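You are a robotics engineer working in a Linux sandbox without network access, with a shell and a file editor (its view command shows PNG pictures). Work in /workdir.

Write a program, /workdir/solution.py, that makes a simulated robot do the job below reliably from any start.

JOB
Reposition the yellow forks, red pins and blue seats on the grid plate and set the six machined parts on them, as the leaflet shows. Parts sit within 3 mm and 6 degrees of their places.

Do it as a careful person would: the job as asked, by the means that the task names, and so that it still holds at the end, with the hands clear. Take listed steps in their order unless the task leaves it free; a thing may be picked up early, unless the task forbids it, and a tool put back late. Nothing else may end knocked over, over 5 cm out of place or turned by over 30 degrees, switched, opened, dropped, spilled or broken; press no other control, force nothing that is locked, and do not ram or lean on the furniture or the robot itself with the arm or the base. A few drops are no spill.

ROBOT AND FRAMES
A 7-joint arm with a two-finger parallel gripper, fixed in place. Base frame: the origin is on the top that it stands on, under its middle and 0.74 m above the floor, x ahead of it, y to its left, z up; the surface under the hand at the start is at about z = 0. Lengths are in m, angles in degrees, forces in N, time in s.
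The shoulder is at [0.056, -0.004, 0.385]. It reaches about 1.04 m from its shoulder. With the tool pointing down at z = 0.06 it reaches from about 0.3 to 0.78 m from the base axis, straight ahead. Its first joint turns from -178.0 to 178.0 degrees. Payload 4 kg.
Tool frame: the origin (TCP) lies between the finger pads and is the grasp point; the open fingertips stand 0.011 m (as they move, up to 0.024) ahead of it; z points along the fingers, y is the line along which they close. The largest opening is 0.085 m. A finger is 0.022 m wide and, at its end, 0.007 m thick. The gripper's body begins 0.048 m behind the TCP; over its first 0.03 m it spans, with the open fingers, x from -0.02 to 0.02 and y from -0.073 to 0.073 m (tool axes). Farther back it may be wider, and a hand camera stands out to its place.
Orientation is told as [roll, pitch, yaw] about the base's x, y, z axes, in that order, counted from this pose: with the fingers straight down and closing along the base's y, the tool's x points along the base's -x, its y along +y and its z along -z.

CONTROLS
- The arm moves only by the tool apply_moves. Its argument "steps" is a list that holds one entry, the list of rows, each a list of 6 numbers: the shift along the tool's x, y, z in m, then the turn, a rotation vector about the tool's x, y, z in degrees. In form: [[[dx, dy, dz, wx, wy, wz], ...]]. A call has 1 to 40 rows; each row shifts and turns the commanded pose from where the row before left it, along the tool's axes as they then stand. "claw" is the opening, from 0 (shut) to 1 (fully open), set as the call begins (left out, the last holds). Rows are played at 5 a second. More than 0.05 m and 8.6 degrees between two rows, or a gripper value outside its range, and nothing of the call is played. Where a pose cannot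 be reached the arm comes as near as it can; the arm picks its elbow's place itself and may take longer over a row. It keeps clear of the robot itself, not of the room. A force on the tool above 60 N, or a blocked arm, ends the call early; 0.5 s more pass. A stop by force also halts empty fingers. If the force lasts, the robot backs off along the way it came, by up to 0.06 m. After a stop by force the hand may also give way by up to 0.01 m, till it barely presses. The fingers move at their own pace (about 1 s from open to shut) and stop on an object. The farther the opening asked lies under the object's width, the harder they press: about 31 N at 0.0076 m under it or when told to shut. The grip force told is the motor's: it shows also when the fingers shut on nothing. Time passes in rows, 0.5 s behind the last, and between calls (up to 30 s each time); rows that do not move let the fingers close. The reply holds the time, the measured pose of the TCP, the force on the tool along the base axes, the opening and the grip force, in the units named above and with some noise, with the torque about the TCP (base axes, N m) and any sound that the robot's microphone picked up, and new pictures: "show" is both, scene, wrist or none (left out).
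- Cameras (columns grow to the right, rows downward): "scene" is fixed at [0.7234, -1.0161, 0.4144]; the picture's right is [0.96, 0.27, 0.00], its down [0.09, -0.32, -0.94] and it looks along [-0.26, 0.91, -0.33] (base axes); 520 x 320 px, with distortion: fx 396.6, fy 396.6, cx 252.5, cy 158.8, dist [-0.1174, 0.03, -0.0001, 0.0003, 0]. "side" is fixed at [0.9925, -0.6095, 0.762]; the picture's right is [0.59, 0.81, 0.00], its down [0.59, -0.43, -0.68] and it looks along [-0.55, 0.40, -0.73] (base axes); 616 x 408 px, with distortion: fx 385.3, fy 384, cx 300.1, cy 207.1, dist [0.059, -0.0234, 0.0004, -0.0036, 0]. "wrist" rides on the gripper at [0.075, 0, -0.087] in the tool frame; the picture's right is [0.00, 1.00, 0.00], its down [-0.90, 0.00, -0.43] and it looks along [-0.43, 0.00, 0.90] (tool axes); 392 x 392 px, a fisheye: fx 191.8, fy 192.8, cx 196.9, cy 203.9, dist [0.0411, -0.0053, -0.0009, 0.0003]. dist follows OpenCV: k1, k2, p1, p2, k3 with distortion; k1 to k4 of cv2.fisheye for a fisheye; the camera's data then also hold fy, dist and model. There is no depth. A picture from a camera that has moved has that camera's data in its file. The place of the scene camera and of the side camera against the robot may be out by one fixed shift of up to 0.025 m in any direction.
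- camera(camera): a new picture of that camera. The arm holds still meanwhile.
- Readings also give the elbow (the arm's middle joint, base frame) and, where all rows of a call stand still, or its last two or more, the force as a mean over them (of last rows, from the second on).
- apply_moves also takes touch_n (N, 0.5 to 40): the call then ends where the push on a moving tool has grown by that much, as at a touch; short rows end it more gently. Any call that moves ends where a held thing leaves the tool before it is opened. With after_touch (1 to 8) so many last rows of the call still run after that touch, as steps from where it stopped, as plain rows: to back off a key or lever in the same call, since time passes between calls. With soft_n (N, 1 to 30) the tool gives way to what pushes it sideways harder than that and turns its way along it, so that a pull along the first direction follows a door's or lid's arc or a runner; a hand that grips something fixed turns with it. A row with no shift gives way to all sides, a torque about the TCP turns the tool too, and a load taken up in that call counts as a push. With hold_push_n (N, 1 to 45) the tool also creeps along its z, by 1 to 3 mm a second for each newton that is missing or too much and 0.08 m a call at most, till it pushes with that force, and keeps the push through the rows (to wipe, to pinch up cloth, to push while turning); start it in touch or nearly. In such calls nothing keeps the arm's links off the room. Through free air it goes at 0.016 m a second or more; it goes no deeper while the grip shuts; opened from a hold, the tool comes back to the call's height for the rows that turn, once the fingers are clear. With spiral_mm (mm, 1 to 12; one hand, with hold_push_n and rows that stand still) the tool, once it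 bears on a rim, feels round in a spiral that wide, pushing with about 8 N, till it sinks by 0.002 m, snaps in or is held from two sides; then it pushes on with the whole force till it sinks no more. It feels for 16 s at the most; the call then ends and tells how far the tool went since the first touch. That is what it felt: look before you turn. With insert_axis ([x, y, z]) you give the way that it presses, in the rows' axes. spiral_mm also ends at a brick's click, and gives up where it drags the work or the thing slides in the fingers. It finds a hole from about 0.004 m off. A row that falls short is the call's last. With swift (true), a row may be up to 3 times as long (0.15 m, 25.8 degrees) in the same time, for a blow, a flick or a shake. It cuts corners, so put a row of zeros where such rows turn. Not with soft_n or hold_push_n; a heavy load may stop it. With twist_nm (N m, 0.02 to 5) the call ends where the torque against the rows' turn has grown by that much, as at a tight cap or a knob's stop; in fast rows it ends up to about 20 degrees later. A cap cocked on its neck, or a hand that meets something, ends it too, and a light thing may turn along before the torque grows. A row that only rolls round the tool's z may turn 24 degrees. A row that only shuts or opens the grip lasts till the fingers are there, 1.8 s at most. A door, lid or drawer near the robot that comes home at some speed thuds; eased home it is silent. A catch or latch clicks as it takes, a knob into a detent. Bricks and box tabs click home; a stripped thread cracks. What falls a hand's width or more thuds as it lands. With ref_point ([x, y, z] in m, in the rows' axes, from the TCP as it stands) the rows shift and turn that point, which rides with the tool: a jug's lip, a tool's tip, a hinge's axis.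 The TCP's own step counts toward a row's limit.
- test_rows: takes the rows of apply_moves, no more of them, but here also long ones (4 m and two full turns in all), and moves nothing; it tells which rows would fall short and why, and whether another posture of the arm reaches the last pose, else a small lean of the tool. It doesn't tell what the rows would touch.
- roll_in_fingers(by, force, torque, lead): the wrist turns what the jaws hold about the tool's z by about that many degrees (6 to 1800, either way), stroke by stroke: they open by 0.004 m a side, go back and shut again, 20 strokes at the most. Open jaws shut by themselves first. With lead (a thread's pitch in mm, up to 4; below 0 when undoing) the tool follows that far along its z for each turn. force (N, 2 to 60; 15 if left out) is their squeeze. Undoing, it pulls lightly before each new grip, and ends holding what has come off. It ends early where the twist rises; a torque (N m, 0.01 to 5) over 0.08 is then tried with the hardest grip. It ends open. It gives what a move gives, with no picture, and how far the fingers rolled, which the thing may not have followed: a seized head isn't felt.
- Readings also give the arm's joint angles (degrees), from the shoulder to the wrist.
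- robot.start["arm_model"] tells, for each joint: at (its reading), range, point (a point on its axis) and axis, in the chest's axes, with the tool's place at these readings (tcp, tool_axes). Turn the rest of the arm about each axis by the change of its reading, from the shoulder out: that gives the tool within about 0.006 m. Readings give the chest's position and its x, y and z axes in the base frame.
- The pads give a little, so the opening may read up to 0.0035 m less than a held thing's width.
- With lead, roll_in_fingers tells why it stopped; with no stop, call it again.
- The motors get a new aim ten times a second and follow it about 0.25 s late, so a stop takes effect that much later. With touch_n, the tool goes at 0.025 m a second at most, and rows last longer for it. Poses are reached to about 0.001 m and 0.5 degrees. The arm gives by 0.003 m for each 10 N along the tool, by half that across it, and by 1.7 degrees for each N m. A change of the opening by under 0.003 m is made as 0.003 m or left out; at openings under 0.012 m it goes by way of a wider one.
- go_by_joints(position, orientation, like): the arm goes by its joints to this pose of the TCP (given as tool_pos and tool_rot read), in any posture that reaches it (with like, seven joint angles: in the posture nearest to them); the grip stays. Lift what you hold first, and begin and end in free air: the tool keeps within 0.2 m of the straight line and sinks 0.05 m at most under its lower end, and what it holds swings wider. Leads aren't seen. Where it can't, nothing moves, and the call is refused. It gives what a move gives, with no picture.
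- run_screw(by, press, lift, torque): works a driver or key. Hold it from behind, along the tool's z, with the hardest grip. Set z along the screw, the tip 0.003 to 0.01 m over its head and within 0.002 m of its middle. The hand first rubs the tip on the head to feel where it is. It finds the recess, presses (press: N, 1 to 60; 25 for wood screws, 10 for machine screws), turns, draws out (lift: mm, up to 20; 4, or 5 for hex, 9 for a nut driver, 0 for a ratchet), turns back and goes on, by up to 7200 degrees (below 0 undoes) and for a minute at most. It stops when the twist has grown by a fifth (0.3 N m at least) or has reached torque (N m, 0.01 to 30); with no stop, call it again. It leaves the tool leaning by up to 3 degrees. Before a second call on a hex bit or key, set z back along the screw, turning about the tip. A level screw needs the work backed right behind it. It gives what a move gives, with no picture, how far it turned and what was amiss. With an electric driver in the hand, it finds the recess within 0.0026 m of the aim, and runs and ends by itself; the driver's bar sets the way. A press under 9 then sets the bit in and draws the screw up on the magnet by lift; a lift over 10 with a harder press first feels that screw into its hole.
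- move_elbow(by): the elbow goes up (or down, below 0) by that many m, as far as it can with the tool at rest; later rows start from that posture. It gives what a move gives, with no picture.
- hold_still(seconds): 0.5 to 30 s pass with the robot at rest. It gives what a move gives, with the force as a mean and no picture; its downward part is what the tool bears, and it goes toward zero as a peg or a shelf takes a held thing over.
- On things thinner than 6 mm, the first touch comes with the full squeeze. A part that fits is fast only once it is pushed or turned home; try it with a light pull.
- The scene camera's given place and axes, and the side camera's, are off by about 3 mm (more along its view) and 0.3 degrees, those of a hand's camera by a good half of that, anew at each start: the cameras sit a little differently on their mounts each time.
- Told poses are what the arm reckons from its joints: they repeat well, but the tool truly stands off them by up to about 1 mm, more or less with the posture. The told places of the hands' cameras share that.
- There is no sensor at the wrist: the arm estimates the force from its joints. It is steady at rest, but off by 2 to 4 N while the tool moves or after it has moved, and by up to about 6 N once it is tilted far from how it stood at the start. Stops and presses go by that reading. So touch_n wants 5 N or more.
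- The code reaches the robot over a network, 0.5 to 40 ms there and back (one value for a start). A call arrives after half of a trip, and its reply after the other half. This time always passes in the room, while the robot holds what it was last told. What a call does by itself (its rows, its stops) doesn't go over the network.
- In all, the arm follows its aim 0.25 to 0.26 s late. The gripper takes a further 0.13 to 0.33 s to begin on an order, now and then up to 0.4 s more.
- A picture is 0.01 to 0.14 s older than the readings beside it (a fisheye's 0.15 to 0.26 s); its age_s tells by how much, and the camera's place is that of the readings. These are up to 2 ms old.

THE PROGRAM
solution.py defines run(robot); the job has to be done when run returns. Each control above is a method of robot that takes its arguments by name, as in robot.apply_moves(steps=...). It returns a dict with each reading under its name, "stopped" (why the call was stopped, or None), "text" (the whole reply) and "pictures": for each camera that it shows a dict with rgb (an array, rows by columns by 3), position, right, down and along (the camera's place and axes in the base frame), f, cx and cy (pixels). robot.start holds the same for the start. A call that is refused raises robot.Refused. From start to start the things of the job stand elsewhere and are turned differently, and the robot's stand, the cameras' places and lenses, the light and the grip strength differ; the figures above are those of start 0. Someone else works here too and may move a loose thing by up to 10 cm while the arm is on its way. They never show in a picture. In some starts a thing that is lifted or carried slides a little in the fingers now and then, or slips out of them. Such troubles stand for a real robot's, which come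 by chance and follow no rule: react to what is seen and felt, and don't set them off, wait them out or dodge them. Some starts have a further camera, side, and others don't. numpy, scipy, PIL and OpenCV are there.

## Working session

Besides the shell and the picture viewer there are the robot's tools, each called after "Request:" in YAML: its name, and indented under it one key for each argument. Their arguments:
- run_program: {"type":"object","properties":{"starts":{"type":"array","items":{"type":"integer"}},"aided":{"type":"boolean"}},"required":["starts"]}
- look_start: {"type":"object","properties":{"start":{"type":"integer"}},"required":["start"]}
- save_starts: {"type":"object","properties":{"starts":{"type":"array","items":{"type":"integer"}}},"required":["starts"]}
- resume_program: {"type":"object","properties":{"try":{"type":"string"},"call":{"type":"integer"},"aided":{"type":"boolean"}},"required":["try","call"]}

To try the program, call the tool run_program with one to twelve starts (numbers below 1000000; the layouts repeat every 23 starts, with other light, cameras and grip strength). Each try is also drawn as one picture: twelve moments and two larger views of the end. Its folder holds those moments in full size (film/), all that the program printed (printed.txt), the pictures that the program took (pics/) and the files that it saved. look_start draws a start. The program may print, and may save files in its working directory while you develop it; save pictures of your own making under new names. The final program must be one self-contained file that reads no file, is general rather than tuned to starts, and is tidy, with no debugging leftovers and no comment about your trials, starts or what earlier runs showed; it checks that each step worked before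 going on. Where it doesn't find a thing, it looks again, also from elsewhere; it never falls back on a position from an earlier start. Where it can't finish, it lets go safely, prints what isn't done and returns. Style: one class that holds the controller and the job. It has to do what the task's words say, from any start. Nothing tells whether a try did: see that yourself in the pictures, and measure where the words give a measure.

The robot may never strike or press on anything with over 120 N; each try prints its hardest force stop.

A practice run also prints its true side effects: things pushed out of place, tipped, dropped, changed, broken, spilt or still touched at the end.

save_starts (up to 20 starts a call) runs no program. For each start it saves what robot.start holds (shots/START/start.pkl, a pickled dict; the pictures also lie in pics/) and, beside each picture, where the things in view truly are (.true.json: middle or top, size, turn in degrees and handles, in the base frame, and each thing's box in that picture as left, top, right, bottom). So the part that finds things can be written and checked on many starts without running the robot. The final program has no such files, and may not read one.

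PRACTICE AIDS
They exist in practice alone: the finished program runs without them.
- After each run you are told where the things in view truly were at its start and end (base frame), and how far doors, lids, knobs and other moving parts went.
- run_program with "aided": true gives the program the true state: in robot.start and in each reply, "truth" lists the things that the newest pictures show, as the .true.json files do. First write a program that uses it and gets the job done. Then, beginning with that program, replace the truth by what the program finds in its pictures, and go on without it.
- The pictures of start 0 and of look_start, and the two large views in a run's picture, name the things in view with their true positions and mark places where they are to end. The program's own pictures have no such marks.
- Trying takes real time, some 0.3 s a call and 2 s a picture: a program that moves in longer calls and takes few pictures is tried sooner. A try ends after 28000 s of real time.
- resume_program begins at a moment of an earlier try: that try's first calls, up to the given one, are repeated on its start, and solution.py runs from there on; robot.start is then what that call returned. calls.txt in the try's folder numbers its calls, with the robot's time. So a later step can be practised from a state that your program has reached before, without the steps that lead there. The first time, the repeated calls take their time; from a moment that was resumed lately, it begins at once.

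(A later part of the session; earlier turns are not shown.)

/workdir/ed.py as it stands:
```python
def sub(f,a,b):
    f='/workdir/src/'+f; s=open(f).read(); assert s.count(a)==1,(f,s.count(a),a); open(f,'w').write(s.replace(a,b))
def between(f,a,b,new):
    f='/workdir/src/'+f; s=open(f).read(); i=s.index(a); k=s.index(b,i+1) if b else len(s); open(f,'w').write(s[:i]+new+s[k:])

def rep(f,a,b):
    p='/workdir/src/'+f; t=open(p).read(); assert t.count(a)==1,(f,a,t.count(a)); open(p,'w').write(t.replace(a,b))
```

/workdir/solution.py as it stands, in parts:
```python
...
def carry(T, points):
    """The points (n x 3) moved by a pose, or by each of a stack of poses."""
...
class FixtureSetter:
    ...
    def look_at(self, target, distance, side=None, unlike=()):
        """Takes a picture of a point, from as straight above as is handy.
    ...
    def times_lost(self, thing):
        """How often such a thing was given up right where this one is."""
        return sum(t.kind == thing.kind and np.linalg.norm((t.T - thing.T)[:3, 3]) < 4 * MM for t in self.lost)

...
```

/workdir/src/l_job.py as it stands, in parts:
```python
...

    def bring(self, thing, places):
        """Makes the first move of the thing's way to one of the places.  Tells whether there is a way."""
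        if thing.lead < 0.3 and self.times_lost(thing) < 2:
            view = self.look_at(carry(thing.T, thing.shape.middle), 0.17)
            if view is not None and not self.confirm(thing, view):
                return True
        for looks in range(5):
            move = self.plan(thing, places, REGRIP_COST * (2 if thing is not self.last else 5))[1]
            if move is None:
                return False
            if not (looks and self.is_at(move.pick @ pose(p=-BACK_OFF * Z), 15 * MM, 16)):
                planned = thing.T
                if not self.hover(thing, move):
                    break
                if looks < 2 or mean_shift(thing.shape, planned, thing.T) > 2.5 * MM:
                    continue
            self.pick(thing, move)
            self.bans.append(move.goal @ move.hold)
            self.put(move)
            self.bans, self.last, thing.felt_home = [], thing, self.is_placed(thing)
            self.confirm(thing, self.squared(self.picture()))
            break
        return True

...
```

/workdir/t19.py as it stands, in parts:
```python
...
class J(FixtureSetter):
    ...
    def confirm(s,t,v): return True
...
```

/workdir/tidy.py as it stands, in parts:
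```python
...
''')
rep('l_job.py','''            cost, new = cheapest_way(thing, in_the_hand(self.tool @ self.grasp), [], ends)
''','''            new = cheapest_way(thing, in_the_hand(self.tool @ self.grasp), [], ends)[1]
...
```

View /workdir/v/a.png

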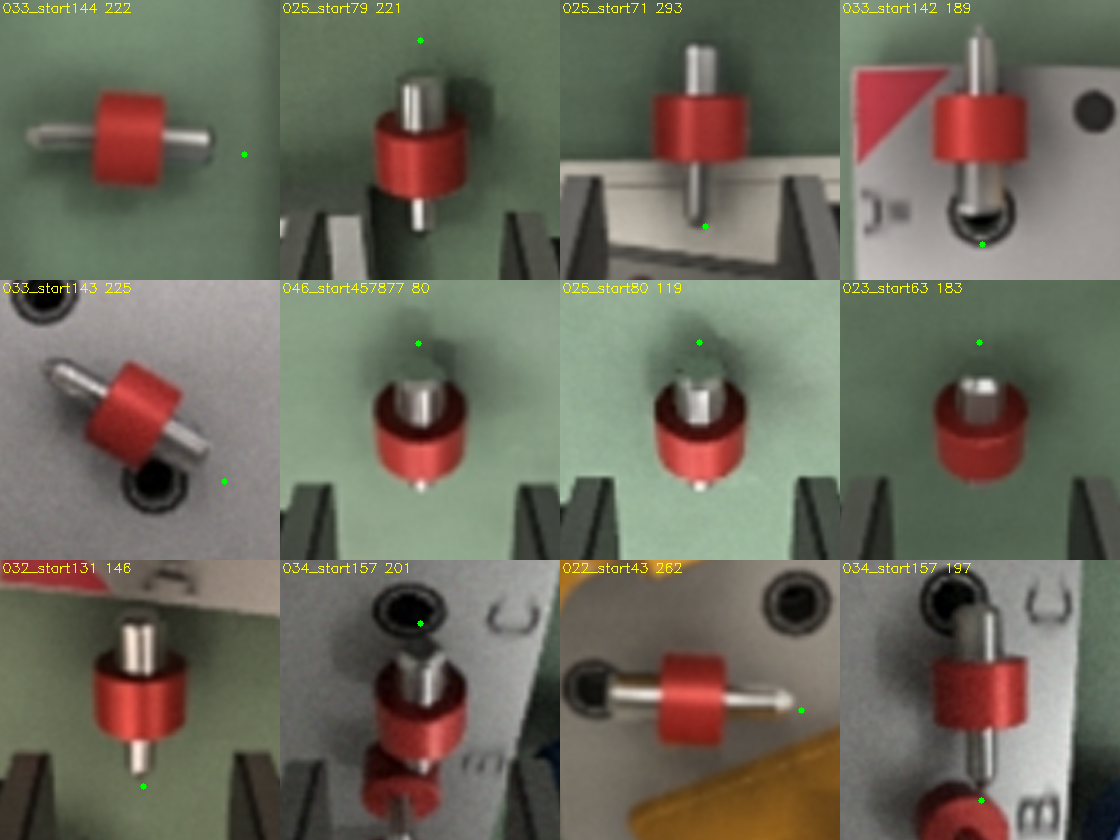

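```bash
cd /workdir && export OMP_NUM_THREADS=1 OPENBLAS_NUM_THREADS=1 && python3 - <<'E'
from ed import rep
rep('l_job.py','''    def bring(self, thing, places):
        """Makes the first move of the thing's way to one of the places.  Tells whether there is a way."""
        if thing.lead < 0.3 and self.times_lost(thing) < 2:
            view = self.look_at(carry(thing.T, thing.shape.middle), 0.17)
            if view is not None and not self.confirm(thing, view):
                return True
''','''    def study_ends(self, thing):
        """Looks closely till it is plain which end of the thing is which.  Tells whether it is still there."""
        views = []
        while thing.lead < 0.3 and len(views) < 3 and self.times_lost(thing) < 2:
            views.append(self.look_at(carry(thing.T, thing.shape.middle), 0.17, unlike=views))
            if views[-1] is None:
                break
            if not self.confirm(thing, views[-1]):
                return False
        return True

    def bring(self, thing, places):
        """Makes the first move of the thing's way to one of the places.  Tells whether there is a way."""
        if not self.study_ends(thing):
            return True
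''')
E
python3 build.py final && cp solution.py cache/solution_047.py && awk 'length>120' solution.py | wc -l && python3 -m pyflakes solution.py 2>&1 | head; cat t19.py | head -70
```

```text
0
python3.13: No module named pyflakes
# whole job on the kinematic stand-in: finds planner / route failures
from t6 import *
import lib; lib.plate_as_seen=lambda v,p:p; lib.make_shapes=lambda:SH
class J(FixtureSetter):
    def picture(s): return None
    def squared(s,v): return v
    def confirm(s,t,v): return True
    def review(s,v): return []
    def measure_grasp(s,v,t): pass
    def search(s,*a): s.things+=s.lost; s.lost=[]; print('search',end=' ')
    def open_to(s,w): FixtureSetter.open_to(s,w or s.w)
    def pick(s,t,m): s.w=m.width; s.n+=1; FixtureSetter.pick(s,t,m)
    def put(s,m): t=s.held; FixtureSetter.put(s,m); t.T=m.goal
    def drag(s,t): print('DRAG',t.kind,end=' '); T,by=plan_drag(t,s.room([t]),s.plate); t.T=shifted(t.T,by*0.5)
def make(n):
    pl,lf,F=pickle.load(open(f'cache/f{n}.pkl','rb'))
    j=J(Fake(n)); j.set_plate(pl); j.leaflet=lf; j.walls=wall_heights(map_grid(),pl,lf); j.n=j.vias=0
    j.things=[Record(lead=1,kind=k,shape=SH[k],T=T) for k,T in F]; return j
if __name__=='__main__':
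  for n in map(int,sys.argv[1:]):
    j=make(n); t0=time.time()
    try: j.fill_places()
    except (Trouble,SystemError) as e: print('STOP',e)
    print(n,'picks',j.n,'vias',j.vias,'sim %.0f cpu %.0f'%(j.robot.t,time.time()-t0),flush=True)
```

Request:
run_program:
  starts: [457877,1069,1070,1071,1072,1073,1074,1075,1076,1077,1078,1079]

```text
start 457877: the program ran to its end; ended at 624 s after 319 calls; force stops 0; side effects: none; picture: runs/047_start457877/film.png
truly, at the start (base frame, m): yellow fork middle [0.35, 0.201, 0.045], turned 180.0 degrees; yellow fork middle [0.35, 0.141, 0.045], turned 180.0 degrees; red locating pin middle [0.36, -0.023, 0.024], turned 123.0 degrees; red locating pin middle [0.5, 0.085, 0.031], turned 180.0 degrees; red locating pin middle [0.337, 0.265, 0.024], turned -61.0 degrees; red locating pin middle [0.299, -0.073, 0.012], turned -173.0 degrees; blue seat middle [0.741, 0.071, 0.018], turned 22.0 degrees; blue seat middle [0.588, 0.279, 0.019], turned 180.0 degrees; blue seat middle [0.499, 0.296, 0.018], turned 15.0 degrees; brass shaft middle [0.823, 0.051, 0.012], turned 95.0 degrees; pillow block middle [0.722, 0.357, 0.022], turned 29.0 degrees; black tie bar middle [0.779, 0.172, 0.008], turned -42.0 degrees; brass bush middle [0.421, 0.364, 0.02], turned 42.0 degrees; steel bush middle [0.231, 0.19, 0.02], turned -102.0 degrees; nylon bush middle [0.42, 0.275, 0.02], turned -66.0 degrees
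truly, at the end (base frame, m): yellow fork middle [0.564, 0.055, 0.045], turned -90.0 degrees; yellow fork middle [0.676, 0.055, 0.045], turned 91.0 degrees; red locating pin middle [0.62, 0.205, 0.031], turned 18.0 degrees; red locating pin middle [0.5, 0.145, 0.031], turned 14.0 degrees; red locating pin middle [0.56, 0.205, 0.031], turned 16.0 degrees; red locating pin middle [0.68, 0.205, 0.031], turned 27.0 degrees; blue seat middle [0.38, 0.085, 0.025], turned -78.0 degrees; blue seat middle [0.44, 0.024, 0.025], turned -11.0 degrees; blue seat middle [0.32, 0.025, 0.025], turned -45.0 degrees; brass shaft middle [0.62, 0.055, 0.066], turned 180.0 degrees; pillow block middle [0.65, 0.206, 0.058], turned 0.0 degrees; black tie bar middle [0.531, 0.175, 0.044], turned -135.0 degrees; brass bush middle [0.44, 0.025, 0.052], turned 145.0 degrees; steel bush middle [0.38, 0.086, 0.052], turned -87.0 degrees; nylon bush middle [0.321, 0.025, 0.052], turned -140.0 degrees; leaflet middle [0.547, -0.177, 0.133], turned -177.0 degrees
All is in place.

start 1069: the program ran to its end; ended at 836 s after 417 calls; force stops 0; side effects: none; picture: runs/047_start1069/film.png
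truly, at the start (base frame, m): yellow fork middle [0.35, 0.251, 0.045], turned 180.0 degrees; yellow fork middle [0.35, 0.191, 0.045], turned 180.0 degrees; red locating pin middle [0.506, -0.001, 0.012], turned 178.0 degrees; red locating pin middle [0.543, 0.373, 0.024], turned -163.0 degrees; red locating pin middle [0.637, -0.007, 0.012], turned -180.0 degrees; red locating pin middle [0.269, 0.022, 0.024], turned 16.0 degrees; blue seat middle [0.453, -0.004, 0.019], turned 3.0 degrees; blue seat middle [0.735, -0.012, 0.018], turned -41.0 degrees; blue seat middle [0.301, 0.315, 0.018], turned -145.0 degrees; brass shaft middle [0.721, 0.317, 0.012], turned -175.0 degrees; pillow block middle [0.86, 0.103, 0.022], turned -15.0 degrees; black tie bar middle [0.772, 0.412, 0.008], turned -10.0 degrees; brass bush middle [0.382, 0.365, 0.02], turned 53.0 degrees; steel bush middle [0.253, 0.12, 0.02], turned 161.0 degrees; nylon bush middle [0.221, 0.329, 0.02], turned 145.0 degrees; leaflet middle [0.432, -0.123, 0.133], turned 178.0 degrees
truly, at the end (base frame, m): yellow fork middle [0.564, 0.105, 0.045], turned -90.0 degrees; yellow fork middle [0.676, 0.105, 0.045], turned 91.0 degrees; red locating pin middle [0.56, 0.255, 0.031], turned 90.0 degrees; red locating pin middle [0.621, 0.255, 0.031], turned 168.0 degrees; red locating pin middle [0.5, 0.195, 0.031], turned -70.0 degrees; red locating pin middle [0.681, 0.255, 0.031], turned 165.0 degrees; blue seat middle [0.38, 0.135, 0.025], turned -123.0 degrees; blue seat middle [0.32, 0.075, 0.025], turned 9.0 degrees; blue seat middle [0.44, 0.075, 0.025], turned -141.0 degrees; brass shaft middle [0.62, 0.105, 0.066], turned -180.0 degrees; pillow block middle [0.651, 0.256, 0.058], turned 0.0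 degrees; black tie bar middle [0.531, 0.226, 0.044], turned 45.0 degrees; brass bush middle [0.44, 0.076, 0.052], turned -171.0 degrees; steel bush middle [0.38, 0.135, 0.052], turned -95.0 degrees; nylon bush middle [0.32, 0.075, 0.052], turned 57.0 degrees; leaflet middle [0.432, -0.123, 0.133], turned 178.0 degrees
Trying again: the fork slipped.
Trying again: the seat slipped.
All is in place.

start 1070: the program ran to its end; ended at 714 s after 373 calls; force stops 0; side effects: none; picture: runs/047_start1070/film.png
truly, at the start (base frame, m): yellow fork middle [0.19, 0.399, 0.018], turned 74.0 degrees; yellow fork middle [0.25, 0.241, 0.045], turned -180.0 degrees; red locating pin middle [0.332, 0.057, 0.024], turned 77.0 degrees; red locating pin middle [0.449, 0.046, 0.012], turned 5.0 degrees; red locating pin middle [0.472, 0.403, 0.012], turned 6.0 degrees; red locating pin middle [0.168, 0.317, 0.024], turned -26.0 degrees; blue seat middle [0.383, 0.367, 0.018], turned 126.0 degrees; blue seat middle [0.778, 0.379, 0.018], turned 88.0 degrees; blue seat middle [0.266, 0.047, 0.019], turned 3.0 degrees; brass shaft middle [0.66, 0.411, 0.012], turned 38.0 degrees; pillow block middle [0.522, 0.472, 0.022], turned -111.0 degrees; black tie bar middle [0.692, 0.163, 0.008], turned 141.0 degrees; brass bush middle [0.258, 0.509, 0.02], turned 74.0 degrees; steel bush middle [0.314, 0.373, 0.02], turned 140.0 degrees; nylon bush middle [0.124, 0.423, 0.02], turned -112.0 degrees; leaflet middle [0.366, -0.076, 0.133], turned 178.0 degrees
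truly, at the end (base frame, m): yellow fork middle [0.464, 0.155, 0.045], turned -90.0 degrees; yellow fork middle [0.576, 0.155, 0.045], turned 90.0 degrees; red locating pin middle [0.58, 0.305, 0.031], turned -163.0 degrees; red locating pin middle [0.52, 0.305, 0.031], turned 33.0 degrees; red locating pin middle [0.4, 0.245, 0.031], turned -63.0 degrees; red locating pin middle [0.46, 0.305, 0.031], turned 123.0 degrees; blue seat middle [0.22, 0.125, 0.025], turned 62.0 degrees; blue seat middle [0.34, 0.125, 0.025], turned 10.0 degrees; blue seat middle [0.28, 0.185, 0.025], turned -109.0 degrees; brass shaft middle [0.521, 0.155, 0.066], turned 0.0 degrees; pillow block middle [0.551, 0.305, 0.058], turned -180.0 degrees; black tie bar middle [0.43, 0.275, 0.044], turned 45.0 degrees; brass bush middle [0.339, 0.125, 0.052], turned -137.0 degrees; steel bush middle [0.281, 0.185, 0.052], turned -85.0 degrees; nylon bush middle [0.221, 0.126, 0.052], turned 146.0 degrees; leaflet middle [0.366, -0.076, 0.133], turned 178.0 degrees
All is in place.

start 1071: the program ran to its end; ended at 832 s after 447 calls; force stops 0; side effects: none; picture: runs/047_start1071/film.png
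truly, at the start (base frame, m): yellow fork middle [0.458, 0.32, 0.041], turned 138.0 degrees; yellow fork middle [0.315, 0.317, 0.041], turned 148.0 degrees; red locating pin middle [0.693, 0.221, 0.024], turned 169.0 degrees; red locating pin middle [0.651, 0.012, 0.024], turned 11.0 degrees; red locating pin middle [0.145, 0.4, 0.024], turned 164.0 degrees; red locating pin middle [0.688, 0.273, 0.024], turned -161.0 degrees; blue seat middle [0.705, 0.099, 0.018], turned -20.0 degrees; blue seat middle [0.57, 0.195, 0.025], turned 180.0 degrees; blue seat middle [0.278, -0.001, 0.019], turned -180.0 degrees; brass shaft middle [0.78, 0.108, 0.012], turned 112.0 degrees; pillow block middle [0.766, 0.251, 0.022], turned -108.0 degrees; black tie bar middle [0.672, 0.403, 0.008], turned -111.0 degrees; brass bush middle [0.097, 0.319, 0.02], turned 86.0 degrees; steel bush middle [0.332, 0.397, 0.02], turned 86.0 degrees; nylon bush middle [0.393, -0.004, 0.02], turned -55.0 degrees
truly, at the end (base frame, m): yellow fork middle [0.514, 0.105, 0.045], turned -90.0 degrees; yellow fork middle [0.626, 0.105, 0.045], turned 90.0 degrees; red locating pin middle [0.45, 0.195, 0.031], turned -86.0 degrees; red locating pin middle [0.51, 0.255, 0.031], turned 88.0 degrees; red locating pin middle [0.63, 0.255, 0.031], turned -115.0 degrees; red locating pin middle [0.57, 0.255, 0.031], turned -174.0 degrees; blue seat middle [0.39, 0.075, 0.025], turned 173.0 degrees; blue seat middle [0.27, 0.075, 0.025], turned -69.0 degrees; blue seat middle [0.33, 0.135, 0.025], turned -7.0 degrees; brass shaft middle [0.571, 0.105, 0.066], turned 180.0 degrees; pillow block middle [0.601, 0.255, 0.058], turned 0.0 degrees; black tie bar middle [0.481, 0.226, 0.044], turned 45.0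 degrees; brass bush middle [0.39, 0.076, 0.052], turned 39.0 degrees; steel bush middle [0.33, 0.136, 0.052], turned 86.0 degrees; nylon bush middle [0.27, 0.075, 0.052], turned -115.0 degrees; leaflet middle [0.423, -0.151, 0.133], turned 180.0 degrees
Trying again: the pin slipped.
Trying again: the pin slipped.
Trying again: the pin slipped.
Trying again: the shaft slipped.
All is in place.

start 1072: the program ran to its end; ended at 544 s after 301 calls; force stops 0; side effects: none; picture: runs/047_start1072/film.png
truly, at the start (base frame, m): yellow fork middle [0.3, 0.301, 0.045], turned 180.0 degrees; yellow fork middle [0.3, 0.241, 0.045], turned 180.0 degrees; red locating pin middle [0.644, 0.045, 0.024], turned 18.0 degrees; red locating pin middle [0.45, 0.185, 0.031], turned 180.0 degrees; red locating pin middle [0.465, 0.39, 0.024], turned -93.0 degrees; red locating pin middle [0.091, 0.347, 0.024], turned 95.0 degrees; blue seat middle [0.584, 0.374, 0.019], turned 4.0 degrees; blue seat middle [0.728, 0.122, 0.018], turned -93.0 degrees; blue seat middle [0.406, 0.396, 0.018], turned -11.0 degrees; brass shaft middle [0.712, 0.286, 0.012], turned 100.0 degrees; pillow block middle [0.905, 0.307, 0.022], turned 157.0 degrees; black tie bar middle [0.886, 0.101, 0.008], turned -161.0 degrees; brass bush middle [0.208, 0.286, 0.02], turned 47.0 degrees; steel bush middle [0.143, 0.208, 0.02], turned 141.0 degrees; nylon bush middle [0.321, 0.428, 0.02], turned -99.0 degrees
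truly, at the end (base frame, m): yellow fork middle [0.514, 0.155, 0.045], turned -91.0 degrees; yellow fork middle [0.626, 0.155, 0.045], turned 90.0 degrees; red locating pin middle [0.511, 0.305, 0.031], turned 76.0 degrees; red locating pin middle [0.63, 0.305, 0.031], turned -89.0 degrees; red locating pin middle [0.45, 0.245, 0.031], turned -65.0 degrees; red locating pin middle [0.571, 0.305, 0.031], turned 79.0 degrees; blue seat middle [0.39, 0.125, 0.025], turned 158.0 degrees; blue seat middle [0.27, 0.125, 0.025], turned -141.0 degrees; blue seat middle [0.33, 0.185, 0.025], turned 123.0 degrees; brass shaft middle [0.57, 0.155, 0.066], turned 180.0 degrees; pillow block middle [0.601, 0.305, 0.058], turned 180.0 degrees; black tie bar middle [0.481, 0.276, 0.044], turned -135.0 degrees; brass bush middle [0.391, 0.125, 0.052], turned 89.0 degrees; steel bush middle [0.33, 0.186, 0.052], turned -99.0 degrees; nylon bush middle [0.27, 0.126, 0.052], turned -128.0 degrees; leaflet middle [0.358, -0.098, 0.133], turned 176.0 degrees
All is in place.

start 1073: the program ran to its end; ended at 726 s after 381 calls; force stops 0; side effects: none; picture: runs/047_start1073/film.png
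truly, at the start (base frame, m): yellow fork middle [0.2, 0.251, 0.045], turned 180.0 degrees; yellow fork middle [0.291, 0.411, 0.018], turned 34.0 degrees; red locating pin middle [0.177, 0.309, 0.024], turned 56.0 degrees; red locating pin middle [0.593, 0.267, 0.024], turned -45.0 degrees; red locating pin middle [0.23, 0.135, 0.031], turned -9.0 degrees; red locating pin middle [0.449, 0.306, 0.024], turned -3.0 degrees; blue seat middle [0.641, 0.168, 0.018], turned -1.0 degrees; blue seat middle [0.415, 0.004, 0.019], turned 177.0 degrees; blue seat middle [0.492, 0.017, 0.018], turned -109.0 degrees; brass shaft middle [0.737, 0.259, 0.012], turned -14.0 degrees; pillow block middle [0.649, -0.038, 0.022], turned -70.0 degrees; black tie bar middle [0.655, 0.103, 0.008], turned -169.0 degrees; brass bush middle [0.11, 0.398, 0.02], turned 145.0 degrees; steel bush middle [-0.063, 0.338, 0.02], turned -90.0 degrees; nylon bush middle [-0.005, 0.267, 0.02], turned 90.0 degrees; leaflet middle [0.345, -0.127, 0.133], turned -179.0 degrees
truly, at the end (base frame, m): yellow fork middle [0.414, 0.105, 0.045], turned -90.0 degrees; yellow fork middle [0.526, 0.105, 0.045], turned 90.0 degrees; red locating pin middle [0.53, 0.255, 0.031], turned 112.0 degrees; red locating pin middle [0.41, 0.255, 0.031], turned 0.0 degrees; red locating pin middle [0.47, 0.255, 0.031], turned 98.0 degrees; red locating pin middle [0.35, 0.195, 0.031], turned 115.0 degrees; blue seat middle [0.17, 0.075, 0.025], turned -94.0 degrees; blue seat middle [0.29, 0.075, 0.025], turned 152.0 degrees; blue seat middle [0.23, 0.135, 0.025], turned -109.0 degrees; brass shaft middle [0.471, 0.105, 0.066], turned -180.0 degrees; pillow block middle [0.501, 0.255, 0.058], turned 180.0 degrees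; black tie bar middle [0.381, 0.225, 0.044], turned -135.0 degrees; brass bush middle [0.29, 0.075, 0.052], turned 160.0 degrees; steel bush middle [0.229, 0.135, 0.052], turned -60.0 degrees; nylon bush middle [0.171, 0.075, 0.052], turned 3.0 degrees; leaflet middle [0.345, -0.127, 0.133], turned -179.0 degrees
Trying again: the steel bush slipped.
All is in place.

start 1074: the program ran to its end; ended at 600 s after 312 calls; force stops 0; side effects: none; picture: runs/047_start1074/film.png
truly, at the start (base frame, m): yellow fork middle [0.35, 0.201, 0.045], turned 180.0 degrees; yellow fork middle [0.35, 0.141, 0.045], turned 180.0 degrees; red locating pin middle [0.36, -0.023, 0.024], turned 123.0 degrees; red locating pin middle [0.5, 0.085, 0.031], turned 180.0 degrees; red locating pin middle [0.337, 0.265, 0.024], turned -61.0 degrees; red locating pin middle [0.299, -0.073, 0.012], turned -173.0 degrees; blue seat middle [0.741, 0.071, 0.018], turned 22.0 degrees; blue seat middle [0.588, 0.279, 0.019], turned 180.0 degrees; blue seat middle [0.499, 0.296, 0.018], turned 15.0 degrees; brass shaft middle [0.823, 0.051, 0.012], turned 95.0 degrees; pillow block middle [0.722, 0.357, 0.022], turned 29.0 degrees; black tie bar middle [0.779, 0.172, 0.008], turned -42.0 degrees; brass bush middle [0.421, 0.364, 0.02], turned 42.0 degrees; steel bush middle [0.231, 0.19, 0.02], turned -102.0 degrees; nylon bush middle [0.42, 0.275, 0.02], turned -66.0 degrees; leaflet middle [0.547, -0.177, 0.133], turned -177.0 degrees
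truly, at the end (base frame, m): yellow fork middle [0.564, 0.055, 0.045], turned -90.0 degrees; yellow fork middle [0.676, 0.054, 0.045], turned 90.0 degrees; red locating pin middle [0.62, 0.205, 0.031], turned -162.0 degrees; red locating pin middle [0.5, 0.145, 0.031], turned 147.0 degrees; red locating pin middle [0.56, 0.205, 0.031], turned -92.0 degrees; red locating pin middle [0.681, 0.205, 0.031], turned -32.0 degrees; blue seat middle [0.38, 0.085, 0.025], turned -84.0 degrees; blue seat middle [0.44, 0.025, 0.025], turned -12.0 degrees; blue seat middle [0.32, 0.025, 0.025], turned -51.0 degrees; brass shaft middle [0.62, 0.054, 0.066], turned 180.0 degrees; pillow block middle [0.651, 0.205, 0.058], turned 0.0 degrees; black tie bar middle [0.53, 0.176, 0.044], turned -135.0 degrees; brass bush middle [0.44, 0.025, 0.052], turned 90.0 degrees; steel bush middle [0.38, 0.085, 0.052], turned -87.0 degrees; nylon bush middle [0.32, 0.025, 0.052], turned -146.0 degrees; leaflet middle [0.547, -0.177, 0.133], turned -177.0 degrees
All is in place.

start 1075: the program ran to its end; ended at 684 s after 361 calls; force stops 0; side effects: none; picture: runs/047_start1075/film.png
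truly, at the start (base frame, m): yellow fork middle [0.661, 0.143, 0.029], turned 0.0 degrees; yellow fork middle [0.578, 0.116, 0.018], turned -77.0 degrees; red locating pin middle [0.537, 0.472, 0.012], turned 0.0 degrees; red locating pin middle [0.446, 0.07, 0.024], turned -55.0 degrees; red locating pin middle [0.429, 0.137, 0.024], turned 126.0 degrees; red locating pin middle [0.243, 0.292, 0.012], turned 100.0 degrees; blue seat middle [0.335, 0.445, 0.019], turned 174.0 degrees; blue seat middle [0.221, 0.472, 0.018], turned -50.0 degrees; blue seat middle [0.672, 0.436, 0.018], turned -160.0 degrees; brass shaft middle [0.068, 0.281, 0.012], turned -48.0 degrees; pillow block middle [0.323, 0.007, 0.022], turned -6.0 degrees; black tie bar middle [0.196, 0.275, 0.008], turned -113.0 degrees; brass bush middle [0.786, 0.195, 0.02], turned 29.0 degrees; steel bush middle [0.83, 0.31, 0.02], turned -6.0 degrees; nylon bush middle [0.793, 0.027, 0.02], turned -114.0 degrees; leaflet middle [0.59, 0.589, 0.133], turned -5.0 degrees
truly, at the end (base frame, m): yellow fork middle [0.436, 0.345, 0.045], turned 90.0 degrees; yellow fork middle [0.324, 0.345, 0.045], turned -90.0 degrees; red locating pin middle [0.38, 0.195, 0.031], turned -57.0 degrees; red locating pin middle [0.5, 0.256, 0.031], turned -84.0 degrees; red locating pin middle [0.44, 0.196, 0.031], turned 66.0 degrees; red locating pin middle [0.32, 0.195, 0.031], turned 170.0 degrees; blue seat middle [0.68, 0.376, 0.025], turned 138.0 degrees; blue seat middle [0.62, 0.316, 0.025], turned 132.0 degrees; blue seat middle [0.56, 0.375, 0.025], turned -43.0 degrees; brass shaft middle [0.38, 0.345, 0.066], turned -180.0 degrees; pillow block middle [0.35, 0.196, 0.058], turned 0.0 degrees; black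 tie bar middle [0.471, 0.226, 0.044], turned -135.0 degrees; brass bush middle [0.56, 0.376, 0.052], turned 16.0 degrees; steel bush middle [0.621, 0.316, 0.052], turned -35.0 degrees; nylon bush middle [0.68, 0.376, 0.052], turned -101.0 degrees; leaflet middle [0.59, 0.589, 0.133], turned -5.0 degrees
All is in place.

start 1076: the program ran to its end; ended at 758 s after 391 calls; force stops 0; side effects: none; picture: runs/047_start1076/film.png
truly, at the start (base frame, m): yellow fork middle [0.577, -0.43, 0.018], turned -40.0 degrees; yellow fork middle [0.365, -0.19, 0.027], turned -28.0 degrees; red locating pin middle [0.384, 0.013, 0.024], turned 166.0 degrees; red locating pin middle [0.69, -0.055, 0.012], turned 136.0 degrees; red locating pin middle [0.567, 0.031, 0.024], turned 174.0 degrees; red locating pin middle [0.493, -0.285, 0.024], turned 170.0 degrees; blue seat middle [0.321, 0.151, 0.018], turned 76.0 degrees; blue seat middle [0.484, 0.135, 0.019], turned -146.0 degrees; blue seat middle [0.259, -0.152, 0.018], turned 134.0 degrees; brass shaft middle [0.346, 0.068, 0.012], turned 43.0 degrees; pillow block middle [0.185, -0.071, 0.022], turned -89.0 degrees; black tie bar middle [0.259, 0.011, 0.008], turned -31.0 degrees; brass bush middle [0.646, -0.543, 0.02], turned -87.0 degrees; steel bush middle [0.84, -0.341, 0.02], turned -55.0 degrees; nylon bush middle [0.398, -0.348, 0.02], turned 115.0 degrees
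truly, at the end (base frame, m): yellow fork middle [0.473, 0.015, 0.045], turned -135.0 degrees; yellow fork middle [0.553, -0.064, 0.045], turned 45.0 degrees; red locating pin middle [0.45, -0.173, 0.031], turned 149.0 degrees; red locating pin middle [0.534, -0.173, 0.031], turned 49.0 degrees; red locating pin middle [0.407, -0.131, 0.031], turned -70.0 degrees; red locating pin middle [0.365, -0.088, 0.031], turned 110.0 degrees; blue seat middle [0.746, -0.216, 0.025], turned -60.0 degrees; blue seat middle [0.662, -0.216, 0.025], turned 115.0 degrees; blue seat middle [0.661, -0.13, 0.025], turned 55.0 degrees; brass shaft middle [0.512, -0.025, 0.066], turned -45.0 degrees; pillow block middle [0.386, -0.11, 0.058], turned -45.0 degrees; black tie bar middle [0.493, -0.173, 0.044], turned 0.0 degrees; brass bush middle [0.661, -0.13, 0.052], turned -46.0 degrees; steel bush middle [0.662, -0.216, 0.052], turned -84.0 degrees; nylon bush middle [0.747, -0.216, 0.052], turned 39.0 degrees; leaflet middle [0.718, 0.087, 0.133], turned -44.0 degrees
Trying again: the brass bush slipped.
All is in place.

start 1077: the program ran to its end; ended at 702 s after 369 calls; force stops 0; side effects: none; picture: runs/047_start1077/film.png
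truly, at the start (base frame, m): yellow fork middle [0.606, 0.032, 0.018], turned -143.0 degrees; yellow fork middle [0.7, 0.209, 0.045], turned 0.0 degrees; red locating pin middle [0.294, 0.058, 0.024], turned 33.0 degrees; red locating pin middle [0.313, 0.14, 0.024], turned -72.0 degrees; red locating pin middle [0.625, -0.06, 0.012], turned 168.0 degrees; red locating pin middle [0.884, 0.214, 0.024], turned 17.0 degrees; blue seat middle [0.42, 0.083, 0.018], turned 60.0 degrees; blue seat middle [0.37, 0.401, 0.019], turned 178.0 degrees; blue seat middle [0.291, 0.255, 0.019], turned 91.0 degrees; brass shaft middle [0.093, 0.331, 0.012], turned 91.0 degrees; pillow block middle [0.406, 0.013, 0.022], turned 16.0 degrees; black tie bar middle [0.218, 0.294, 0.008], turned 120.0 degrees; brass bush middle [0.784, 0.202, 0.02], turned 135.0 degrees; steel bush middle [0.744, -0.039, 0.02], turned 135.0 degrees; nylon bush middle [0.753, 0.096, 0.02], turned -167.0 degrees
truly, at the end (base frame, m): yellow fork middle [0.374, 0.296, 0.045], turned -90.0 degrees; yellow fork middle [0.486, 0.295, 0.045], turned 90.0 degrees; red locating pin middle [0.37, 0.146, 0.031], turned 52.0 degrees; red locating pin middle [0.43, 0.146, 0.031], turned -71.0 degrees; red locating pin middle [0.55, 0.205, 0.031], turned -23.0 degrees; red locating pin middle [0.49, 0.145, 0.031], turned -12.0 degrees; blue seat middle [0.73, 0.326, 0.025], turned -117.0 degrees; blue seat middle [0.61, 0.325, 0.025], turned 69.0 degrees; blue seat middle [0.67, 0.266, 0.025], turned 146.0 degrees; brass shaft middle [0.43, 0.296, 0.066], turned 0.0 degrees; pillow block middle [0.401, 0.146, 0.058], turned 0.0 degrees; black tie bar middle [0.52, 0.174, 0.044], turned -135.0 degrees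; brass bush middle [0.61, 0.325, 0.052], turned 136.0 degrees; steel bush middle [0.67, 0.266, 0.052], turned 135.0 degrees; nylon bush middle [0.73, 0.326, 0.052], turned -166.0 degrees; leaflet middle [0.664, 0.476, 0.133], turned 2.0 degrees
Trying again: the seat slipped.
Trying again: the seat slipped.
All is in place.

start 1078: the program ran to its end; ended at 861 s after 431 calls; force stops 0; side effects: none; picture: runs/047_start1078/film.png
truly, at the start (base frame, m): yellow fork middle [0.448, 0.479, 0.018], turned -37.0 degrees; yellow fork middle [0.074, 0.362, 0.018], turned 13.0 degrees; red locating pin middle [0.602, 0.057, 0.024], turned -172.0 degrees; red locating pin middle [0.604, 0.414, 0.024], turned -174.0 degrees; red locating pin middle [0.528, 0.04, 0.012], turned -4.0 degrees; red locating pin middle [0.224, 0.365, 0.024], turned -99.0 degrees; blue seat middle [0.745, 0.259, 0.018], turned 74.0 degrees; blue seat middle [0.282, 0.363, 0.018], turned -176.0 degrees; blue seat middle [0.602, 0.386, 0.019], turned -177.0 degrees; brass shaft middle [0.698, 0.117, 0.012], turned -118.0 degrees; pillow block middle [0.853, 0.173, 0.022], turned -17.0 degrees; black tie bar middle [0.779, 0.339, 0.008], turned 12.0 degrees; brass bush middle [0.507, 0.391, 0.02], turned -5.0 degrees; steel bush middle [0.164, 0.088, 0.02], turned 144.0 degrees; nylon bush middle [0.304, 0.046, 0.02], turned 148.0 degrees
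truly, at the end (base frame, m): yellow fork middle [0.514, 0.155, 0.045], turned -89.0 degrees; yellow fork middle [0.626, 0.155, 0.045], turned 90.0 degrees; red locating pin middle [0.51, 0.305, 0.031], turned 154.0 degrees; red locating pin middle [0.57, 0.305, 0.031], turned -86.0 degrees; red locating pin middle [0.45, 0.245, 0.031], turned 57.0 degrees; red locating pin middle [0.63, 0.305, 0.031], turned -85.0 degrees; blue seat middle [0.27, 0.125, 0.025], turned 1.0 degrees; blue seat middle [0.33, 0.185, 0.025], turned 172.0 degrees; blue seat middle [0.39, 0.125, 0.025], turned 157.0 degrees; brass shaft middle [0.571, 0.154, 0.066], turned 180.0 degrees; pillow block middle [0.601, 0.305, 0.058], turned 0.0 degrees; black tie bar middle [0.481, 0.276, 0.044], turned 45.0 degrees; brass bush middle [0.391, 0.125, 0.052], turned 40.0 degrees; steel bush middle [0.329, 0.186, 0.052], turned -95.0 degrees; nylon bush middle [0.271, 0.125, 0.052], turned 163.0 degrees; leaflet middle [0.58, -0.087, 0.133], turned 177.0 degrees
Trying again: the fork slipped.
Trying again: the seat slipped.
All is in place.

start 1079: the program ran to its end; ended at 695 s after 369 calls; force stops 0; side effects: none; picture: runs/047_start1079/film.png
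truly, at the start (base frame, m): yellow fork middle [0.399, 0.363, 0.011], turned 174.0 degrees; yellow fork middle [0.35, 0.191, 0.045], turned 180.0 degrees; red locating pin middle [0.732, 0.072, 0.024], turned -100.0 degrees; red locating pin middle [0.261, 0.25, 0.024], turned -155.0 degrees; red locating pin middle [0.633, 0.332, 0.024], turned -128.0 degrees; red locating pin middle [0.695, -0.019, 0.012], turned 10.0 degrees; blue seat middle [0.76, 0.168, 0.019], turned -84.0 degrees; blue seat middle [0.953, 0.261, 0.018], turned 89.0 degrees; blue seat middle [0.55, 0.327, 0.019], turned 0.0 degrees; brass shaft middle [0.903, 0.012, 0.012], turned 54.0 degrees; pillow block middle [0.859, 0.313, 0.022], turned 111.0 degrees; black tie bar middle [0.772, -0.033, 0.008], turned 11.0 degrees; brass bush middle [0.266, 0.126, 0.02], turned -106.0 degrees; steel bush middle [0.547, 0.015, 0.02], turned 59.0 degrees; nylon bush middle [0.322, 0.398, 0.02], turned 69.0 degrees
truly, at the end (base frame, m): yellow fork middle [0.676, 0.105, 0.045], turned 90.0 degrees; yellow fork middle [0.564, 0.105, 0.045], turned -90.0 degrees; red locating pin middle [0.561, 0.254, 0.031], turned -102.0 degrees; red locating pin middle [0.62, 0.255, 0.031], turned 11.0 degrees; red locating pin middle [0.681, 0.255, 0.031], turned -125.0 degrees; red locating pin middle [0.5, 0.195, 0.031], turned 63.0 degrees; blue seat middle [0.38, 0.135, 0.025], turned 102.0 degrees; blue seat middle [0.44, 0.075, 0.025], turned -1.0 degrees; blue seat middle [0.32, 0.075, 0.025], turned -123.0 degrees; brass shaft middle [0.62, 0.104, 0.066], turned 180.0 degrees; pillow block middle [0.651, 0.255, 0.058], turned 0.0 degrees; black tie bar middle [0.531, 0.224, 0.044], turned 45.0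 degrees; brass bush middle [0.44, 0.075, 0.052], turned -16.0 degrees; steel bush middle [0.38, 0.135, 0.052], turned 149.0 degrees; nylon bush middle [0.319, 0.075, 0.052], turned 69.0 degrees; leaflet middle [0.467, -0.148, 0.133], turned 175.0 degrees
All is in place.
```

View /workdir/runs/047_start1071/film.png

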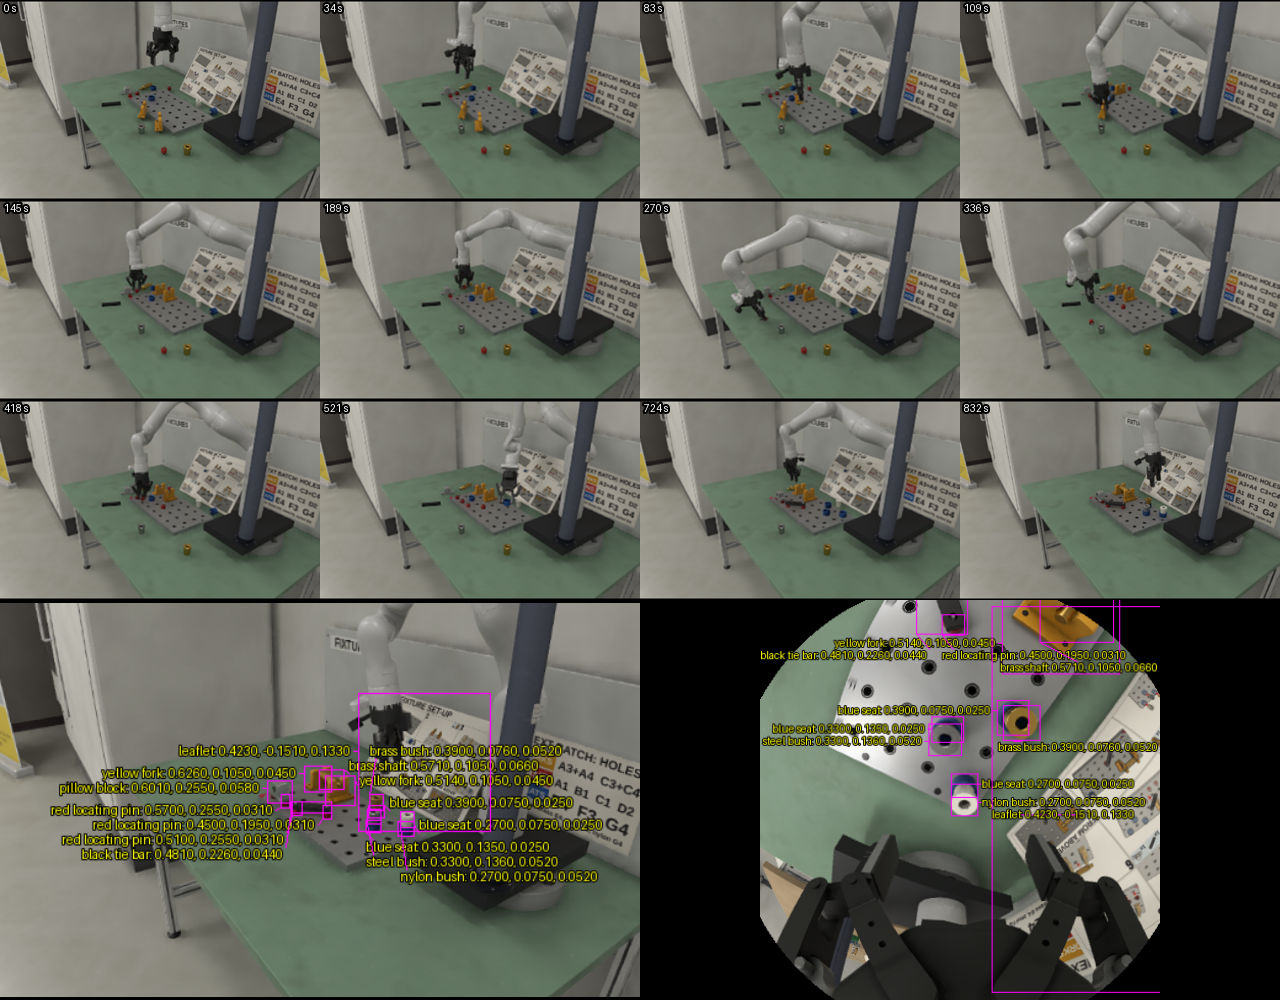

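```bash
cd /workdir
ls runs/047_start1071; python3 -c "
print([n%23 for n in [457877]+list(range(1069,1080))])"
```

```text
calls.txt
film
film.png
pics
printed.txt
solution.py
[16, 11, 12, 13, 14, 15, 16, 17, 18, 19, 20, 21]
```

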